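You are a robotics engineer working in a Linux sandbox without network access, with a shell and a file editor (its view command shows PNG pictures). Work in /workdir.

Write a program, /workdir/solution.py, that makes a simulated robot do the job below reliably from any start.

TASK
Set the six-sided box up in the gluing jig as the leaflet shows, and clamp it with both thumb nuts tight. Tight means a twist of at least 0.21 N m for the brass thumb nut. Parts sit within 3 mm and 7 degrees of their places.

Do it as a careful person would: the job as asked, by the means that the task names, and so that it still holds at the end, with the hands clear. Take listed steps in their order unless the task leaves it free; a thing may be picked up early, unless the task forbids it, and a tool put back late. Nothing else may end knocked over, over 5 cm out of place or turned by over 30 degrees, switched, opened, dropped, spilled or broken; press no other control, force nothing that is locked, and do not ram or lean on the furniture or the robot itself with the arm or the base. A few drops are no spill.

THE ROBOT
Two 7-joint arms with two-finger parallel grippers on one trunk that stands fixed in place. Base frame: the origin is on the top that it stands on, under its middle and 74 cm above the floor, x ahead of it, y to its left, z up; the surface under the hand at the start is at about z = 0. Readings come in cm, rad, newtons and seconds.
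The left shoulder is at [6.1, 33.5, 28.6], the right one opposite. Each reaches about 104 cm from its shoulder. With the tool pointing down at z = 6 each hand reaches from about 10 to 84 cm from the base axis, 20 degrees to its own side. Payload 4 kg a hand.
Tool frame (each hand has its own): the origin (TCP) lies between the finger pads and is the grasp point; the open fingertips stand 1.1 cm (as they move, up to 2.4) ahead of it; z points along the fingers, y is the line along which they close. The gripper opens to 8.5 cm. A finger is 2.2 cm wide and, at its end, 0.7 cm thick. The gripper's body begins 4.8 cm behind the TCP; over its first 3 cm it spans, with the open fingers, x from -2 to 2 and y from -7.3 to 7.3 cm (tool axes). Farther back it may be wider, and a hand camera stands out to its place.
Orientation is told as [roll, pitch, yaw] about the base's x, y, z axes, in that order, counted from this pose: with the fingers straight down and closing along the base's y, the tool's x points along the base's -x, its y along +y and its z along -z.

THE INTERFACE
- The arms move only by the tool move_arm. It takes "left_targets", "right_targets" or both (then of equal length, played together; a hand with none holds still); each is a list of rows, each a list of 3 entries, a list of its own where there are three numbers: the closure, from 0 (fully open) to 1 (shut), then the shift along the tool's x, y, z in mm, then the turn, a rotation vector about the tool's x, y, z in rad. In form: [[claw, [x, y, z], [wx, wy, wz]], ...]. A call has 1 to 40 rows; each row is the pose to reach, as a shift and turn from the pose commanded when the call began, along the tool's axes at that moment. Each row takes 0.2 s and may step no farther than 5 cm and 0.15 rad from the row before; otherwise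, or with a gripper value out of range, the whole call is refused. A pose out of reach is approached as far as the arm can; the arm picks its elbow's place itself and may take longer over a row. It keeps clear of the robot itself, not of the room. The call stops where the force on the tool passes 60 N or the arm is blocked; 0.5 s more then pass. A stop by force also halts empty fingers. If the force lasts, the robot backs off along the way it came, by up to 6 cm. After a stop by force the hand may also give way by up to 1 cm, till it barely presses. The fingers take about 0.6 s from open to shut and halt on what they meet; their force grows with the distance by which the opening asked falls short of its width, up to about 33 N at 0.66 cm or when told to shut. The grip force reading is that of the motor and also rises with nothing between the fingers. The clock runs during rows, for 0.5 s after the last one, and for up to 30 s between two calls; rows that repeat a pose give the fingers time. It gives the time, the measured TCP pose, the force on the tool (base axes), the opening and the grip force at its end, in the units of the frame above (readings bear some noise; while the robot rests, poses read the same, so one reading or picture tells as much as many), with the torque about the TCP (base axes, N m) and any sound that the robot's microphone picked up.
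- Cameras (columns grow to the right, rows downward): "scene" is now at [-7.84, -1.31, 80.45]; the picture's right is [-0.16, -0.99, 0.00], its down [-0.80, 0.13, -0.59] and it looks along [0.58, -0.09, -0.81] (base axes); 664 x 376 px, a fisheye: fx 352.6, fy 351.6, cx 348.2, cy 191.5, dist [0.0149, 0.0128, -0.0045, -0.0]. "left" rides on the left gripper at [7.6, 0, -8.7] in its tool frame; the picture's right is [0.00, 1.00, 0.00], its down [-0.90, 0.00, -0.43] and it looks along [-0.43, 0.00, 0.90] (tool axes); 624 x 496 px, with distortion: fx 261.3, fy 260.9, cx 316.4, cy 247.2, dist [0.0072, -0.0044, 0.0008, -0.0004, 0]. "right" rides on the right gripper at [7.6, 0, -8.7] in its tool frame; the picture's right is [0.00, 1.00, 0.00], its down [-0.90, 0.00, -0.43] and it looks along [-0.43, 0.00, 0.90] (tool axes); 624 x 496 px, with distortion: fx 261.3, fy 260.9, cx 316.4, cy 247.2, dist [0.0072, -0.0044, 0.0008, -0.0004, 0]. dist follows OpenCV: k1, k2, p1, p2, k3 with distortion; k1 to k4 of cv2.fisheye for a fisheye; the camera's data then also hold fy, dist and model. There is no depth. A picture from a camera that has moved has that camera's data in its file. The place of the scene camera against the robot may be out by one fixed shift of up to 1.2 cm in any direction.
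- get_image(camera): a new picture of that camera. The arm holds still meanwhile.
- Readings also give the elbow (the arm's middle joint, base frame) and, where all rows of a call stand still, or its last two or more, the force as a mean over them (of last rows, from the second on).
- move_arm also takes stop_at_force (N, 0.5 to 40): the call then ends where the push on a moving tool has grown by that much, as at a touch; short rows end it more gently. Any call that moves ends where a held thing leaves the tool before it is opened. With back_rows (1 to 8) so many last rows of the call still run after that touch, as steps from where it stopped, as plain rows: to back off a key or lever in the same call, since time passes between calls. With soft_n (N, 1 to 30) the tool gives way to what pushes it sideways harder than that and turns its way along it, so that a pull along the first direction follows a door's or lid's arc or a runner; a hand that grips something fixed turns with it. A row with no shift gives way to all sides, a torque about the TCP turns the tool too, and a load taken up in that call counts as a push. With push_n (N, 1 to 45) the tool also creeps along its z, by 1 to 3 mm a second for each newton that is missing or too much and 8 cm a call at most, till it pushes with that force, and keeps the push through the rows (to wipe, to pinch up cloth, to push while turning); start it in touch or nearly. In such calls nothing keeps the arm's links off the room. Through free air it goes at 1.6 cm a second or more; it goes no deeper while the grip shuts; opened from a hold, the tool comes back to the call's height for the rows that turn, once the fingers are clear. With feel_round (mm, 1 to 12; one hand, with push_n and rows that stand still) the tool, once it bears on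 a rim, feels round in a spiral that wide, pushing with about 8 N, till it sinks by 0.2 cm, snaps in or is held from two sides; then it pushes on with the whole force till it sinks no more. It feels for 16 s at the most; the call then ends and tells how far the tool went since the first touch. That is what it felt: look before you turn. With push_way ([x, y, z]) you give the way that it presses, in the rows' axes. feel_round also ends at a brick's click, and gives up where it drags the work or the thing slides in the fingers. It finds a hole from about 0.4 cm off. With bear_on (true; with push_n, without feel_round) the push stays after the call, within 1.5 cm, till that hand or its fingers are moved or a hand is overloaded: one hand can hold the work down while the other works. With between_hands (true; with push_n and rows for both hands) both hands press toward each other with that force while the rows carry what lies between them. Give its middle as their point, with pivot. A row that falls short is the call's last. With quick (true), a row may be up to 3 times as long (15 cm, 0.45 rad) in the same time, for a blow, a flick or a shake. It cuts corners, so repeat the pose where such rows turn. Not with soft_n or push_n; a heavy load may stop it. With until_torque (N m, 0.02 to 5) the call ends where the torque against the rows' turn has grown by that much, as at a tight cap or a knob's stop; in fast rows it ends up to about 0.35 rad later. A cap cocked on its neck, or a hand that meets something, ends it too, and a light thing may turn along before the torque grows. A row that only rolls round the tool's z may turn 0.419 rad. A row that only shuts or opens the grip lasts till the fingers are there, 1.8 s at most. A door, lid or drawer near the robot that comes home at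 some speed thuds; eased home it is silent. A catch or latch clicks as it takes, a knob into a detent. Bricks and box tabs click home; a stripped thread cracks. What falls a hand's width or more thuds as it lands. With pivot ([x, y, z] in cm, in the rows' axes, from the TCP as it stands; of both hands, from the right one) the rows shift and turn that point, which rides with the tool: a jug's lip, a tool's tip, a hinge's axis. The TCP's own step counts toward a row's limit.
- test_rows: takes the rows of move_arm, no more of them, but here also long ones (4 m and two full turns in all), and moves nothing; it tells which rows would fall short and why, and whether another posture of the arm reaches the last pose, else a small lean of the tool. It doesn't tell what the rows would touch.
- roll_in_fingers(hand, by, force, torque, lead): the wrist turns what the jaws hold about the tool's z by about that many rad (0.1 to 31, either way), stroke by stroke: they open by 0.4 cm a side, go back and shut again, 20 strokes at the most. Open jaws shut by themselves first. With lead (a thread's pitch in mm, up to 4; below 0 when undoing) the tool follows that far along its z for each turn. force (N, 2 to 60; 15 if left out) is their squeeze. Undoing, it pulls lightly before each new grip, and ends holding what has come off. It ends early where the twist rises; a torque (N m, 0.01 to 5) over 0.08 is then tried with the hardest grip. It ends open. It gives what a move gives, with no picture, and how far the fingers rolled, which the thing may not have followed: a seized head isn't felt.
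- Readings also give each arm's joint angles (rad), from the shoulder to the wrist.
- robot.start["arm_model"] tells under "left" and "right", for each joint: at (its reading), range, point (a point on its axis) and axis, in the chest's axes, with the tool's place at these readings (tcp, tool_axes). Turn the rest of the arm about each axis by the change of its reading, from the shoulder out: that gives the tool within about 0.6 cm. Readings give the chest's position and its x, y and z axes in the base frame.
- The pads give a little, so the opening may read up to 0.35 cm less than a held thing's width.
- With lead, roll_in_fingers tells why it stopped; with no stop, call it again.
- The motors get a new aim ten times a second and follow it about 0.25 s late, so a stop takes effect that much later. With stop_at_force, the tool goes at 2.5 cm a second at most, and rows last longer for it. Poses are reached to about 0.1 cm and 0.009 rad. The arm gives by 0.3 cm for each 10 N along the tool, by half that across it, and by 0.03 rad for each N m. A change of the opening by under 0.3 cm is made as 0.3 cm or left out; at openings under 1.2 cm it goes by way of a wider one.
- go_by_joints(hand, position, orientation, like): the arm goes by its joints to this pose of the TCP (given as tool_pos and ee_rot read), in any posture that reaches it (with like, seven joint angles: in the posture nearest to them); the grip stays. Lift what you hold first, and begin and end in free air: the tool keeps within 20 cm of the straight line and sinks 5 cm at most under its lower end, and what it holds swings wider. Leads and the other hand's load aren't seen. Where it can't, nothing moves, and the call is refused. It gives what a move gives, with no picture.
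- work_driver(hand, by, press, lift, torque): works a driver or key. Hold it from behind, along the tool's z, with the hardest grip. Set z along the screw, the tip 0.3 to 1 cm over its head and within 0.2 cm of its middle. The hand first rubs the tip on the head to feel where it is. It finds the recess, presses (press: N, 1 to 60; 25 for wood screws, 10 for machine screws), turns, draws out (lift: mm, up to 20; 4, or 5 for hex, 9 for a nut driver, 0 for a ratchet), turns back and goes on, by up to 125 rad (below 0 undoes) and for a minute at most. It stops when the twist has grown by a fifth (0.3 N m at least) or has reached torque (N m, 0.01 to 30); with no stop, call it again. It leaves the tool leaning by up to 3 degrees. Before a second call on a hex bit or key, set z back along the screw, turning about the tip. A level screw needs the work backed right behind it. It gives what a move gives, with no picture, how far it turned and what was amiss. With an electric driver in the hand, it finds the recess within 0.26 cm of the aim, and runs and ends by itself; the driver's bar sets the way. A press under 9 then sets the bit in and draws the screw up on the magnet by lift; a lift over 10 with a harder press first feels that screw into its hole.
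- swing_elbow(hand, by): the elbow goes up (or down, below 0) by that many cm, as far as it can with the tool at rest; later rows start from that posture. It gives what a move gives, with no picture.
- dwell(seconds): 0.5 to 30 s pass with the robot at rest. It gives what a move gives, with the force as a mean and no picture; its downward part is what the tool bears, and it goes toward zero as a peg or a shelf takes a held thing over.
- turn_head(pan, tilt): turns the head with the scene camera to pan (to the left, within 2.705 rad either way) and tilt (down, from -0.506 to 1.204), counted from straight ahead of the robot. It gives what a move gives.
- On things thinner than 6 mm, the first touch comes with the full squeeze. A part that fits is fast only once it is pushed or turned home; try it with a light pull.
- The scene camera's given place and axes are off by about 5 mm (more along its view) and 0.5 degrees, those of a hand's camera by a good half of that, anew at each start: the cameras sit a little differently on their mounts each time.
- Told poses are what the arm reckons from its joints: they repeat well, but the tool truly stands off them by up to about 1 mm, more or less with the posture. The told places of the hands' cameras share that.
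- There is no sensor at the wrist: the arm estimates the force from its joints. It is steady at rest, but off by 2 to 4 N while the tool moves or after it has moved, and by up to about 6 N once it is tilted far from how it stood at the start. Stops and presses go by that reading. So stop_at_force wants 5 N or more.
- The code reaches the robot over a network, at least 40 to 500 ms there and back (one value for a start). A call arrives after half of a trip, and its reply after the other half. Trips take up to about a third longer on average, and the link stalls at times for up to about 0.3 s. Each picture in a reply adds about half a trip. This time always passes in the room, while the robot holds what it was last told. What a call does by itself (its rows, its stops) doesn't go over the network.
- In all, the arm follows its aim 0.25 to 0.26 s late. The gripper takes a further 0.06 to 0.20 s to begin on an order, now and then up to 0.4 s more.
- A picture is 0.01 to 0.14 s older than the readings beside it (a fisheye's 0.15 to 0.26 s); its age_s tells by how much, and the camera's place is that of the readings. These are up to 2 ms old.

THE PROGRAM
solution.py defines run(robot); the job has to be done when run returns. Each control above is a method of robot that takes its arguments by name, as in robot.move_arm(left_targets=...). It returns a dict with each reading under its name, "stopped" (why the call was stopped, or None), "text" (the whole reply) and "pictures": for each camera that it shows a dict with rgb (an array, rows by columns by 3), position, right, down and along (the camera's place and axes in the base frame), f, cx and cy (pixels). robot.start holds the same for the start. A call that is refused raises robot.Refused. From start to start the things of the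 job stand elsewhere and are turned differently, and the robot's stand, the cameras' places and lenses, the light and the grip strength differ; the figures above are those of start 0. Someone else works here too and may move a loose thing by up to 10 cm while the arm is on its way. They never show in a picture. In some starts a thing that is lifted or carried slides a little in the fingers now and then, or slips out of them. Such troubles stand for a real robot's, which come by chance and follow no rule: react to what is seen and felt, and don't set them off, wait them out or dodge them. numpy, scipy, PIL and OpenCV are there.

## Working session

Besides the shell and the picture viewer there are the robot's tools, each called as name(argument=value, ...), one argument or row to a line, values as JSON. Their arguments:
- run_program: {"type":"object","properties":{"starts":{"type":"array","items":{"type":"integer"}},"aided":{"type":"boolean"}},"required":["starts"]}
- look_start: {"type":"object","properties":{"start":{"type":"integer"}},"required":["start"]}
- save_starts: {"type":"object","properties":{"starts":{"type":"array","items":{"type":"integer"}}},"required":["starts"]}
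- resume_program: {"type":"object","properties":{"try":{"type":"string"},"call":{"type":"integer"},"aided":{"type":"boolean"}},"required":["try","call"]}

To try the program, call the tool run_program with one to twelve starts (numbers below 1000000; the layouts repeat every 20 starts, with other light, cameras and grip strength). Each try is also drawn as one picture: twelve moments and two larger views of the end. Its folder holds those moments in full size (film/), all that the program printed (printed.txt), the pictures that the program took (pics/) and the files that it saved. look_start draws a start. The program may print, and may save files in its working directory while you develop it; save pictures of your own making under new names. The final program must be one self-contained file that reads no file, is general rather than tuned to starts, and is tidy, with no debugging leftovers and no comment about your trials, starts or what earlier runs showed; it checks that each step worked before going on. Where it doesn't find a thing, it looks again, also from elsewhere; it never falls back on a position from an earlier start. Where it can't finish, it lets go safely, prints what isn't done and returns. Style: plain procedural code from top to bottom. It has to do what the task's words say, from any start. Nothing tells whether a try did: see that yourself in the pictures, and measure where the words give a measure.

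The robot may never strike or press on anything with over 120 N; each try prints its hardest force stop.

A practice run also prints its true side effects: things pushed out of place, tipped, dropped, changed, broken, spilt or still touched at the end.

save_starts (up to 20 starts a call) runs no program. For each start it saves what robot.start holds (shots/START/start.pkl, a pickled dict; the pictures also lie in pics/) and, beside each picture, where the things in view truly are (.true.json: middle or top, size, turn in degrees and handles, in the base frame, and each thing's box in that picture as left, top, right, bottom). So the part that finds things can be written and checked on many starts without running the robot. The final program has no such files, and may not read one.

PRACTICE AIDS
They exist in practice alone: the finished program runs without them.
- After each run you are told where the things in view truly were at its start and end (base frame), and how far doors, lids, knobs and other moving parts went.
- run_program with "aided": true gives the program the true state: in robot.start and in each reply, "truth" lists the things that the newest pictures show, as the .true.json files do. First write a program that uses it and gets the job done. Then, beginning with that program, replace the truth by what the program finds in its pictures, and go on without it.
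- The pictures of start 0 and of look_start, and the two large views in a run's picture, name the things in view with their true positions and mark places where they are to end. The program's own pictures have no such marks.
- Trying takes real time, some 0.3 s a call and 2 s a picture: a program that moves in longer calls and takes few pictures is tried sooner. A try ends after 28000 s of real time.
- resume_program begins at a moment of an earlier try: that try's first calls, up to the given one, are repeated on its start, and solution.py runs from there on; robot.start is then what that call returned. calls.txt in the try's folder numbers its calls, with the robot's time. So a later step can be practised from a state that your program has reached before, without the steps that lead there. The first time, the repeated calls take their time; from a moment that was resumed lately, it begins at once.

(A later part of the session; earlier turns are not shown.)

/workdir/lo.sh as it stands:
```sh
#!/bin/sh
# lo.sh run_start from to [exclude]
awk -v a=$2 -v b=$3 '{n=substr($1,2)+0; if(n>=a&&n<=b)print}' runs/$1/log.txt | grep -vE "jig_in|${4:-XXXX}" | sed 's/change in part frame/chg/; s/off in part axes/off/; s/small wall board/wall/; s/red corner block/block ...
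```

```bash
cd /workdir && ls runs | tail -14 && ./lo.sh 029_start45 0 999; echo; ./lo.sh 029_start51 290 999 "TRUE|MARK set" | head -90
```

```text
027_start41
028_start41
029_start44
029_start45
029_start47
029_start48
029_start50
029_start51
029_start52
029_start53
029_start54
029_start55
029_start56
029_start57
[4] find_jig pic 1 sup 0.96 at (36.91 8.83 -0.75 | 0.1 0 -0.3)
[14] calibrate left False pic 6 sup 0.42 at (-0.01 0.03 -0.35 | -0.5 0.4 0) jig (36.91 8.83 0.00 | 0 0 -0.3) mount (0.00 0.00 0.00 | 0 0 0)
[14] work RESULT finding the jig
[15] cpu 2

[293] lower_into True off (0.02 0.01 0.22 | 0 0 0.1) force [-0.3, 0.6, 6.0]
[295] set_down True
[298] look_again block pic 61 sup 0.32 at (11.98 -44.54 -0.01 | 0 0 -54.4) -> (11.97 -43.96 -0.00 | -0.1 0 30.6) moved 0.05 0.6
[304] pick right block True width 2.59 part (12.00 -44.00 0.00 | 0 0 30.0) grip (-0.96 0.00 5.91 | 0 -20.0 0)
[305] go_by_joints right (11.11 -44.46 18.99 | 179.9 20.0 -149.6) [-0.7, -0.9, 0.5] [0.24, -0.13, 0.01] 0 stopped the held thing left the tool; the comm ['heard: thu
[305] travel FAILED right to (-3.47 -6.00 14.12 | 180.0 20.0 60.0)
[305] insert False
[307] MARK search block
[312] spot pic 63 block (14.19 -47.87 1.33 | 91.0 0 21.8)
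[313] plan_shift block right cost 2.0 goal (12.00 -44.00 0.00 | 0 0 -90.0)
[315] look_again block pic 64 sup 0.32 at (-16.00 -45.29 0.01 | -0.1 0 -139.8) -> (-15.46 -45.41 -0.02 | -0.1 -0.1 -51.1) moved 0.05 1.0
[321] pick right block True width 2.81 part (-15.50 -45.42 -0.00 | 0 0 -52.1) grip (-0.50 0.59 5.33 | 0 -30.0 -90.0)
[323] measure_grip right True pic 65 sup 0.82 chg (0.02 -0.06 0.06 | 0 0 0)
[326] lower_into True off (0.00 0.05 0.04 | 0 -0.1 0) force [0.8, 1.1, 3.5]
[328] set_down True
[331] look_again block pic 66 sup 0.31 at (11.59 -43.68 -0.01 | 0 0 -175.6) -> (12.13 -43.93 0.00 | 0 0 -89.0) moved 0.14 1.0
[337] pick right block True width 2.59 part (12.00 -44.00 0.00 | 0 0 -90.0) grip (-0.96 0.00 5.91 | 0 -20.0 0)
[341] measure_grip right True pic 67 sup 0.77 chg (0.08 0.01 0.03 | 0 -0.5 0)
[344] lower_into True off (0.05 0.03 0.02 | 0 -0.1 -0.2) force [-0.3, -2.0, 2.1]
[344] insert True
[348] check_seat block True pic 68 sup 0.82 at (-3.65 -6.49 1.31 | 0.9 -2.1 -120.1) off (0.05 0.09 0.11 | 0.9 -2.1 -0.1)
[349] plan_shift block right cost 3.4 goal (12.00 -44.00 5.50 | 180.0 0 -60.0)
[353] look_again block pic 69 sup 0.79 at (14.18 -47.90 1.36 | 90.3 0.1 21.9) -> (14.18 -47.90 1.36 | 90.3 0.1 21.9) moved 0.04 0.7
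[359] pick right block True width 2.81 part (14.19 -47.87 1.33 | 91.0 0 21.8) grip (-0.50 1.36 0.98 | -180.0 -42.0 90.0)
[360] go_by_joints right (14.08 -49.04 15.02 | -179.8 47.6 111.9) [0.9, -1.7, 0] [0.06, 0.02, 0.26] 2.81 refused: it found no way there; nothing moved 
[361] mv right (10.61 -44.01 15.11 | 179.0 -42.0 31.2) [1.4, -2.5, 0.3] [0.48, 0.1, 0.49] 2.81 row 36 the arm was blocked (upper arm on somet ['the right upper arm l
[361] travel FAILED right to (10.57 -44.25 8.48 | 180.0 -42.0 30.0)
[361] set_down False
[362] mv right (10.59 -44.07 18.02 | 179.0 -42.0 30.9) [-0.7, -3.1, 1.3] [0.3, 0.08, 0.3] 2.81  ['the right upper arm leant on something, up to 13 N', 'hardest press
[362] go_by_joints right (10.59 -44.07 18.02 | 179.0 -42.0 30.9) [-0.7, -3.1, 1.3] [0.3, 0.08, 0.3] 2.81 refused: it found no way there; nothing moved ['the right up
[363] mv right (14.91 -50.11 10.80 | 158.4 22.8 83.7) [1.1, -2.2, -0.7] [0.11, 0.15, 0.29] 2.81  ['hardest press of base, trunk or arm so far: 38 N', 'stops so far: 
[364] mv right (14.15 -48.99 15.05 | -179.3 47.9 112.5) [1.4, -1.8, 0.4] [0.06, 0.11, 0.28] 2.81  ['hardest press of base, trunk or arm so far: 38 N', 'stops so far:
[364] go_by_joints right (14.15 -48.99 15.05 | -179.3 47.9 112.5) [1.4, -1.8, 0.4] [0.06, 0.11, 0.28] 2.81 refused: it found no way there; nothing moved ['hardest pr
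[365] mv right (14.06 -49.04 6.70 | 179.7 47.6 111.6) [1.8, -2.2, -0.4] [0.18, 0.14, 0.07] 2.76  ['hardest press of base, trunk or arm so far: 38 N', 'stops so far: 
[366] measure_grip right False pic 71 sup 0.43 chg (-0.00 0.00 -0.00 | 0 0 0)
[367] mv right (14.07 -49.11 5.58 | 179.9 47.2 111.7) [0.5, -3.9, 0] [0.25, 0.2, 0.25] 2.76  ['hardest press of base, trunk or arm so far: 38 N', 'stops so far: 1']
[368] mv right (14.06 -49.08 4.37 | 179.9 47.2 111.8) [1.6, -2.3, 0.2] [0.11, 0.32, 0.29] 2.76  ['hardest press of base, trunk or arm so far: 38 N', 'stops so far: 1
[369] mv right (14.12 -49.07 2.95 | 179.9 47.2 111.8) [1.3, -3.1, 0.9] [0.29, 0.27, 0.2] 2.76 row 15 touch; the commanded pose now lies on t ['hardest press of base,
[370] mv right (14.14 -49.07 2.95 | 179.6 47.2 111.5) [0.2, -3.1, 7.6] [0.38, 0.28, 0.24] 2.76  ['hardest press of base, trunk or arm so far: 38 N', 'stops so far: 1
[370] lower_into True off (0.03 0.25 0.03 | 0.4 0 0.4) force [0.2, -3.1, 7.6]
[371] mv right (14.13 -49.06 2.95 | 179.9 47.2 111.8) [0.8, -4.0, -0.3] [0.33, 0.09, 0.29] 4.2  ['hardest press of base, trunk or arm so far: 38 N', 'stops so far: 1
[372] mv right (14.08 -49.12 9.56 | 179.9 47.2 111.7) [1.9, -2.8, 0.6] [0.23, 0.32, 0.01] 4.2  ['hardest press of base, trunk or arm so far: 38 N', 'stops so far: 1'
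[372] set_down True
[373] go_by_joints right (6.39 -45.67 45.62 | 171.5 -51.4 -0.9) [0.2, -3.5, 0.4] [0.43, 0.09, 0.53] 4.2  ['hardest press of base, trunk or arm so far: 38 N', 'stops 
[374] go_by_joints right (-5.08 -44.96 33.01 | 179.9 0.2 0) [1.0, -1.3, 0.6] [0.05, -0.02, 0.13] 4.2  ['hardest press of base, trunk or arm so far: 38 N', 'stops so 
[374] plan_shift block right cost 3.8 goal (12.00 -44.00 5.50 | 180.0 0 180.0)
[375] mv right (-5.06 -44.97 33.00 | 179.9 0.2 0) [1.1, -1.2, 0.6] [0.03, -0.01, 0.13] 8.52  ['hardest press of base, trunk or arm so far: 38 N', 'stops so far: 1']
[376] go_by_joints right (16.90 -49.61 12.11 | 179.9 -9.8 -158.2) [0.2, 0, 1.4] [-0.13, 0.08, 0.14] 8.52  ['hardest press of base, trunk or arm so far: 38 N', 'stops
[378] go_by_joints right (14.17 -49.20 9.86 | 180.0 39.5 111.6) [1.5, -3.6, 1.0] [0.31, 0.03, 0.05] 8.52  ['hardest press of base, trunk or arm so far: 38 N', 'stops
[379] look_again block pic 72 sup 0.77 at (14.13 -47.88 1.33 | 90.2 0.1 21.4) -> (14.13 -47.88 1.34 | 90.2 0.1 21.4) moved 0.06 0.5
[380] mv right (14.17 -49.20 9.85 | 180.0 39.5 111.6) [1.6, -3.6, 1.0] [0.32, 0.04, 0.04] 4.15  ['hardest press of base, trunk or arm so far: 38 N', 'stops so far: 1
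[381] mv right (14.06 -49.19 7.78 | -179.9 39.5 111.6) [1.7, -2.7, 0.5] [0.02, 0.26, 0.02] 4.15  ['hardest press of base, trunk or arm so far: 38 N', 'stops so far: 
[382] mv right (14.13 -49.23 2.82 | 180.0 39.9 111.5) [0.5, -2.0, 1.2] [0.16, 0.15, 0.31] 4.15  ['hardest press of base, trunk or arm so far: 38 N', 'stops so far: 1
[383] mv right (14.13 -49.23 2.83 | 180.0 39.9 111.5) [0.7, -1.9, 1.7] [0.15, 0.17, 0.31] 2.81  ['hardest press of base, trunk or arm so far: 38 N', 'stops so far: 1
[384] mv right (14.14 -49.23 4.82 | 180.0 39.9 111.5) [0, -2.1, 0.5] [0.12, -0.09, 0.21] 2.81  ['hardest press of base, trunk or arm so far: 38 N', 'stops so far: 1'
[385] mv right (14.12 -49.23 9.84 | 179.9 39.9 111.5) [2.5, -2.2, -0.1] [0.12, 0.2, 0] 2.81  ['hardest press of base, trunk or arm so far: 38 N', 'stops so far: 1']
[385] pick right block True width 2.81 part (14.18 -47.90 1.36 | 90.3 0.1 21.9) grip (-0.50 1.49 1.22 | -180.0 -50.0 90.0)
[385] go_by_joints right (14.12 -49.23 9.84 | 179.9 39.9 111.5) [2.5, -2.2, -0.1] [0.12, 0.2, 0] 2.81 refused: it found no way there; nothing moved ['hardest press o
[385] travel FAILED right to (12.50 -42.50 8.25 | 180.0 -50.0 -90.0)
[385] set_down False
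[386] mv right (14.09 -49.19 12.81 | 179.9 39.9 111.5) [2.9, -2.4, -0.5] [-0.09, 0.32, -0.11] 2.81  ['hardest press of base, trunk or arm so far: 38 N', 'stops so fa
[387] go_by_joints right (14.08 -49.23 6.80 | -179.8 39.9 111.5) [1.3, -2.2, -0.3] [0.01, 0.3, 0.17] 2.81  ['hardest press of base, trunk or arm so far: 38 N', 'stop
[388] measure_grip right True pic 74 sup 0.46 chg (-0.01 0.04 0.01 | 0.3 0 0)
[389] mv right (14.11 -49.21 5.67 | -179.9 39.9 111.5) [0.9, -2.6, 0.6] [0.04, -0.13, 0.21] 2.81  ['hardest press of base, trunk or arm so far: 38 N', 'stops so far:
[390] mv right (14.15 -49.24 4.52 | -179.9 39.9 111.4) [2.1, -2.1, -0.2] [0, 0.09, 0.07] 2.81  ['hardest press of base, trunk or arm so far: 38 N', 'stops so far: 1'
[391] mv right (14.15 -49.23 2.84 | 180.0 40.0 111.4) [0.6, -2.6, 2.5] [0.11, 0.03, 0.29] 2.81  ['hardest press of base, trunk or arm so far: 38 N', 'stops so far: 1
[391] lower_into True off (0.01 0.04 0.02 | 0.1 0 0.1) force [0.6, -2.6, 2.5]
[392] mv right (14.12 -49.20 2.70 | 180.0 40.0 111.4) [0.6, -3.0, 0.7] [0.2, 0.12, 0.21] 4.24  ['hardest press of base, trunk or arm so far: 38 N', 'stops so far: 1'
[393] mv right (14.08 -49.21 9.68 | 180.0 40.0 111.4) [1.3, -2.0, 0.4] [0.02, 0.08, 0.05] 4.24  ['hardest press of base, trunk or arm so far: 38 N', 'stops so far: 1
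[393] set_down True
[394] go_by_joints right (-5.09 -45.00 33.02 | 179.9 0 -0.1) [-0.1, 0.4, 0.1] [0, -0.13, 0.03] 4.24  ['hardest press of base, trunk or arm so far: 38 N', 'stops so f
[394] plan_shift block right cost 4.3 goal (12.00 -44.00 5.50 | 180.0 0 -60.0)
[395] mv right (-5.09 -45.01 33.00 | 179.9 0.1 0) [0, 0.4, 0.3] [0, -0.13, 0.04] 8.47  ['hardest press of base, trunk or arm so far: 38 N', 'stops so far: 1']
[396] go_by_joints right (16.85 -49.65 12.07 | 179.7 -9.9 -158.7) [-0.4, 1.0, 0.3] [-0.22, -0.16, 0.03] 8.47  ['hardest press of base, trunk or arm so far: 38 N', 's
[398] go_by_joints right (14.01 -48.92 9.72 | -179.9 48.0 111.5) [1.6, -3.8, -0.1] [0.15, 0.07, 0.16] 8.47  ['hardest press of base, trunk or arm so far: 38 N', 'sto
[399] look_again block pic 75 sup 0.77 at (14.14 -47.87 1.34 | 90.2 0.3 21.3) -> (14.14 -47.87 1.33 | 90.2 0.3 21.3) moved 0.02 0.2
[400] mv right (14.00 -48.94 9.72 | 180.0 48.0 111.5) [1.7, -3.6, -0.1] [0.14, 0.08, 0.15] 4.15  ['hardest press of base, trunk or arm so far: 38 N', 'stops so far: 
[401] mv right (14.02 -48.93 7.64 | -179.9 48.0 111.5) [2.2, -2.3, 0.8] [0.08, 0.28, 0.03] 4.15  ['hardest press of base, trunk or arm so far: 38 N', 'stops so far: 
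[402] mv right (14.01 -48.98 2.66 | -179.9 48.0 111.5) [0.8, -1.5, 0.3] [-0.02, -0.04, 0.27] 4.15  ['hardest press of base, trunk or arm so far: 38 N', 'stops so far
[403] mv right (14.01 -48.98 2.69 | 180.0 48.0 111.5) [0.7, -1.4, 0.4] [-0.04, -0.03, 0.28] 2.81  ['hardest press of base, trunk or arm so far: 38 N', 'stops so far:
[404] mv right (13.96 -48.96 4.70 | 180.0 47.9 111.4) [-0.7, -3.5, 0.3] [0.14, -0.14, 0.33] 2.81  ['hardest press of base, trunk or arm so far: 38 N', 'stops so far:
[405] mv right (14.00 -48.95 9.70 | -179.5 47.8 111.5) [1.1, -2.0, -1.3] [-0.03, 0.12, 0.19] 2.81  ['hardest press of base, trunk or arm so far: 38 N', 'stops so far
[405] pick right block True width 2.81 part (14.13 -47.88 1.34 | 90.2 0.1 21.4) grip (-0.50 1.36 0.98 | -180.0 -42.0 90.0)
[406] go_by_joints right (13.94 -48.91 15.02 | -179.5 47.8 111.5) [2.6, -2.8, -0.9] [-0.04, 0.29, -0.13] 2.81  ['hardest press of base, trunk or arm so far: 38 N', '
[406] go_by_joints right (13.94 -48.91 15.02 | -179.5 47.8 111.5) [2.6, -2.8, -0.9] [-0.04, 0.29, -0.13] 2.81 refused: it found no way there; nothing moved ['hardest
[407] mv right (11.26 -45.32 12.83 | 169.9 -34.4 42.1) [0.6, -1.7, 0] [0.31, 0.09, 0.31] 2.81 row 33 the arm was blocked (upper arm on somet ['the right upper arm le
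[407] travel FAILED right to (10.57 -44.25 8.52 | 180.0 -42.0 30.0)
[407] set_down False
[408] mv right (11.40 -44.64 13.43 | 169.4 -34.4 43.5) [1.0, 1.8, 1.7] [-0.01, 0.27, 0.08] 2.81 row 2 the arm was blocked (upper arm on someth ['the right upper arm 
[409] go_by_joints right (11.66 -44.12 13.73 | 168.0 -34.1 45.8) [-0.2, -2.5, -0.4] [0.53, -0.05, 0.34] 2.81 stopped the arm was blocked (upper arm on some ['the rig
```

```bash
cd /workdir && for s in 44 47 48 50 52 53 54 55 56 57; do echo "== $s $(tail -1 runs/029_start$s/log.txt)"; ./lo.sh 029_start$s 0 999 | grep -E "FAILED|refused|False|NONE|search|plan_shift|nudge|fell|blocked|left the tool|hardest|feel_for" | cut -c1-150 | head -14; done
```

```text
== 44 [503 1633s] cpu 68
[130] feel_for_seat True at [-0.07 -0.02  0.76]
[281] plan_shift block right cost 0 goal (16.00 -40.00 0.00 | 0 0 0)
[399] plan_shift nut right cost 0.5 goal (16.00 -44.00 0.00 | 0 0 -60.0)
== 47 [558 1618s] cpu 78
[29] go_by_joints right (10.55 -0.12 31.43 | -180.0 -15.0 -0.1) [0.6, 1.6, -1.7] [-0.16, 0.12, 0.02] 8.51 refused: it found no way there; nothing move
[57] feel_for_seat True at [-0.1  -0.01  0.69]
[108] feel_for_seat True at [-0.08 -0.01  0.52]
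[114] check_seat wall False pic 30 sup 0.85 at (-4.19 2.65 0.82 | -0.8 0.1 59.5) off (0.20 -0.20 -0.38 | -0.8 0.1 -0.5)
[168] feel_for_seat True at [ 0.13 -0.07  0.5 ]
[270] plan_shift block right cost 2.0 goal (20.00 -32.00 0.00 | 0 0 -60.0)
[306] plan_shift block NONE
[306] plan_shift block left cost 1.6 goal (-12.00 16.00 0.00 | 0 0 -90.0)
[374] nudge_board ('(3.09 1.50 8.34 | 179.7 -0.1 29.9)', [0.3, 0.6, 7.1])
[418] plan_shift nut right cost 0.5 goal (20.00 -28.00 0.00 | 0 0 0)
[453] plan_shift nut right cost 1.5 goal (20.00 -28.00 0.00 | 0 0 -60.0)
== 48 [542 1622s] cpu 65
[65] feel_for_seat True at [-0.1   0.    0.56]
[142] feel_for_seat True at [-0.15  0.07  0.53]
[180] feel_for_seat True at [-0.05  0.04  0.48]
[202] measure_grip left False pic 46 sup 0.45 chg (0.00 0.00 0.00 | 0 0 0)
[309] feel_for_seat True at [ 0.05 -0.1   0.6 ]
[315] plan_shift block right cost 1.0 goal (12.00 -40.00 0.00 | 0 0 0)
[380] nudge_board ('(3.07 1.57 8.33 | 179.9 -0.1 28.3)', [-0.5, 4.4, 7.1])
[444] plan_shift nut right cost 0.5 goal (12.00 -36.00 0.00 | 0 0 -60.0)
== 50 [575 1942s] cpu 77
[88] feel_for_seat True at [0.11 0.02 0.66]
[187] feel_for_seat True at [-0.03 -0.01  0.69]
[288] plan_shift block right cost 2.5 goal (8.00 -40.00 0.00 | 0 0 90.0)
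[297] go_by_joints right (-9.91 -40.75 10.98 | -178.0 39.9 -25.8) [1.8, -2.3, -1.7] [0.46, 0.48, 0.04] 0 stopped the held thing left the tool; the com
[297] travel FAILED right to (8.73 -40.50 9.24 | 180.0 40.0 0)
[297] set_down False
[299] MARK search block
[305] plan_shift block right cost 3.9 goal (8.00 -40.00 0.00 | 0 0 -30.0)
[331] mv right (7.30 -39.65 13.02 | 179.9 -10.1 -30.2) [0.1, -2.4, -1.1] [0.31, 0.06, -0.06] 0 row 4 the held thing left the tool; the comman 
[331] pick right block False width 0.00 part (8.00 -40.00 0.00 | 0 0 -30.0) grip (-0.71 0.00 5.98 | 0 10.0 180.0)
[333] MARK search block
[339] plan_shift block right cost 3.9 goal (8.00 -40.00 5.50 | 180.0 0 60.0)
[461] plan_shift nut right cost 1.5 goal (12.00 -32.00 0.00 | 0 0 -60.0)
== 52 [623 1907s] cpu 97
[84] feel_for_seat True at [ 0.34 -0.02  0.52]
[91] check_seat wall False pic 26 sup 0.35 at (-0.03 5.11 1.42 | 0.2 1.9 -3.4) off (-0.03 -0.04 0.22 | 0.2 1.9 -3.4)
[93] check_seat wall False pic 27 sup 0.32 at (-0.01 5.05 1.41 | -0.8 1.9 2.5) off (-0.01 -0.10 0.21 | -0.8 1.9 2.5)
[95] check_seat wall False pic 28 sup 0.29 at (0.02 5.23 1.39 | 1.0 0.8 2.4) off (0.02 0.08 0.19 | 1.0 0.8 2.4)
[140] feel_for_seat True at [-0.21 -0.03  0.5 ]
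[166] feel_for_seat True at [-0.08  0.01  0.7 ]
[201] feel_for_seat True at [0.01 0.01 0.53]
[233] pick right block False width 8.53 part (-3.41 -22.26 0.00 | 0 0 -52.2) grip (-0.45 0.00 6.00 | 0 0 180.0)
[235] pick right block False width 8.53 part (-15.38 -2.05 -0.00 | 0 0 -34.5) grip (-0.45 0.00 6.00 | 0 0 180.0)
[310] plan_shift block right cost 0 goal (8.00 -40.00 0.00 | 0 0 -30.0)
[346] plan_shift block right cost 0.5 goal (8.00 -40.00 0.00 | 0 0 0)
[371] go_by_joints right (6.53 -12.93 13.67 | -179.8 -10.2 -46.5) [-2.1, -2.3, -0.9] [0.56, -0.58, 0.24] 0 stopped the held thing left the tool; the c
[371] travel FAILED right to (3.55 -6.15 14.18 | 180.0 -10.0 -60.0)
[371] insert False
== 53 [557 1644s] cpu 70
[131] feel_for_seat True at [-0.13  0.03  0.54]
[166] feel_for_seat True at [0.08 0.01 0.56]
[194] feel_for_seat True at [-0.08  0.01  0.56]
[273] plan_shift block right cost 0.5 goal (12.00 -28.00 0.00 | 0 0 -30.0)
[309] plan_shift block right cost 0.6 goal (12.00 -28.00 0.00 | 0 0 -90.0)
[375] nudge_board ('(3.09 1.58 8.38 | 180.0 0 28.5)', [-2.6, 1.4, 6.8])
[438] plan_shift nut right cost 1.5 goal (12.00 -32.00 0.00 | 0 0 -30.0)
[447] pick right nut False width 4.37 part (-17.36 -32.87 -0.00 | 0 0 -7.4) grip (1.03 0.59 2.91 | 0 -30.0 -150.0)
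[447] MARK search nut
[453] plan_shift nut right cost 2.0 goal (12.00 -32.00 0.00 | 0 0 120.0)
== 54 [518 1467s] cpu 58
[127] feel_for_seat True at [-0.   -0.01  0.75]
[255] plan_shift block right cost 2.0 goal (12.00 -28.00 0.00 | 0 0 180.0)
[291] plan_shift block right cost 2.5 goal (12.00 -28.00 0.00 | 0 0 180.0)
[357] nudge_board ('(2.96 1.81 8.30 | 179.8 0 32.4)', [-0.4, 2.5, 6.5])
[419] plan_shift nut right cost 0.5 goal (12.00 -28.00 0.00 | 0 0 30.0)
== 55 [554 1641s] cpu 68
[65] feel_for_seat True at [-0.12  0.    0.62]
[142] feel_for_seat True at [-0.12 -0.01  0.55]
[256] feel_for_seat True at [-0.03  0.02  0.65]
[264] pick right block False width 8.53 part (1.94 -36.07 -0.00 | 0.1 0 99.5) grip (-0.45 0.00 6.00 | 0 0 0)
[266] pick right block False width 8.53 part (2.15 -37.35 -0.01 | 0.1 0 -80.3) grip (-0.45 0.00 6.00 | 0 0 0)
[286] plan_shift block right cost 0 goal (16.00 -40.00 0.00 | 0 0 30.0)
[321] plan_shift block right cost 0 goal (16.00 -40.00 0.00 | 0 0 0)
[420] plan_shift nut right cost 1.5 goal (16.00 -36.00 0.00 | 0 0 90.0)
[455] plan_shift nut right cost 2.0 goal (16.00 -36.00 0.00 | 0 0 60.0)
== 56 [577 1749s] cpu 77
[66] feel_for_seat True at [-0.03 -0.11  0.52]
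[95] feel_for_seat True at [ 0.27 -0.04  0.43]
[150] feel_for_seat True at [-0.12  0.06  0.55]
[183] feel_for_seat True at [ 0.02 -0.03  0.52]
[285] plan_shift block right cost 0 goal (20.00 -36.00 0.00 | 0 0 180.0)
[322] plan_shift block right cost 0.8 goal (20.00 -32.00 0.00 | 0 0 0)
[324] pick right block False width 8.51 part (-15.36 -1.81 0.00 | -0.1 0 -43.0) grip (-0.29 -0.00 5.48 | 0 -10.0 180.0)
[325] plan_shift block right cost 2.0 goal (20.00 -32.00 0.00 | 0 0 -30.0)
[436] feel_for_seat False at [ 0.56 -0.12  0.18]
[436] lower_into False off (-0.40 -0.15 2.17 | -0.2 0 -0.2) force [-2.6, -0.3, 3.6]
[454] mv right (8.08 -16.52 9.72 | -179.8 -0.2 60.9) [0.3, 0, -0.4] [0.05, 0.02, 0.01] 0 row 4 the held thing left the tool; the comman 
[454] pick right nut False width 0.00 part (8.04 -16.42 0.00 | 0 0 1.6) grip (0.00 0.00 2.73 | 0 0 -120.0)
[456] MARK search nut
[480] plan_shift nut right cost 2.0 goal (20.00 -32.00 0.00 | 0 0 150.0)
== 57 [547 1534s] cpu 72
[105] feel_for_seat True at [-0.05  0.01  0.73]
[132] feel_for_seat True at [-0.06 -0.01  0.78]
[185] feel_for_seat True at [-0.09 -0.02  0.74]
[256] go_by_joints right (-3.52 -16.95 13.63 | 179.8 10.2 75.8) [0.4, -0.1, 1.0] [0.07, 0.03, 0.06] 0 stopped the held thing left the tool; the comm 
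[256] travel FAILED right to (-7.68 0.00 14.19 | 180.0 10.0 180.0)
[256] insert False
[258] MARK search block
[282] plan_shift block right cost 0.5 goal (12.00 -32.00 0.00 | 0 0 30.0)
[318] plan_shift block right cost 2.0 goal (12.00 -32.00 0.00 | 0 0 -90.0)
[320] look_again NONE pic 67 sup 0.31 at (-27.17 -21.26 0.00 | -0.1 0 -96.4)
[320] pick right block False width 8.53 part (-26.06 -20.41 0.00 | -0.1 0 -9.0) grip (-0.50 0.59 5.33 | 0 -30.0 -90.0)
[320] MARK search block
[325] plan_shift block right cost 2.0 goal (12.00 -32.00 0.00 | 0 0 90.0)
[395] mv left (11.90 31.41 10.36 | 180.0 0 16.2) [0.4, 0.8, -1.9] [0.04, 0.21, 0.07] 0 row 4 the held thing left the tool; the command 
```

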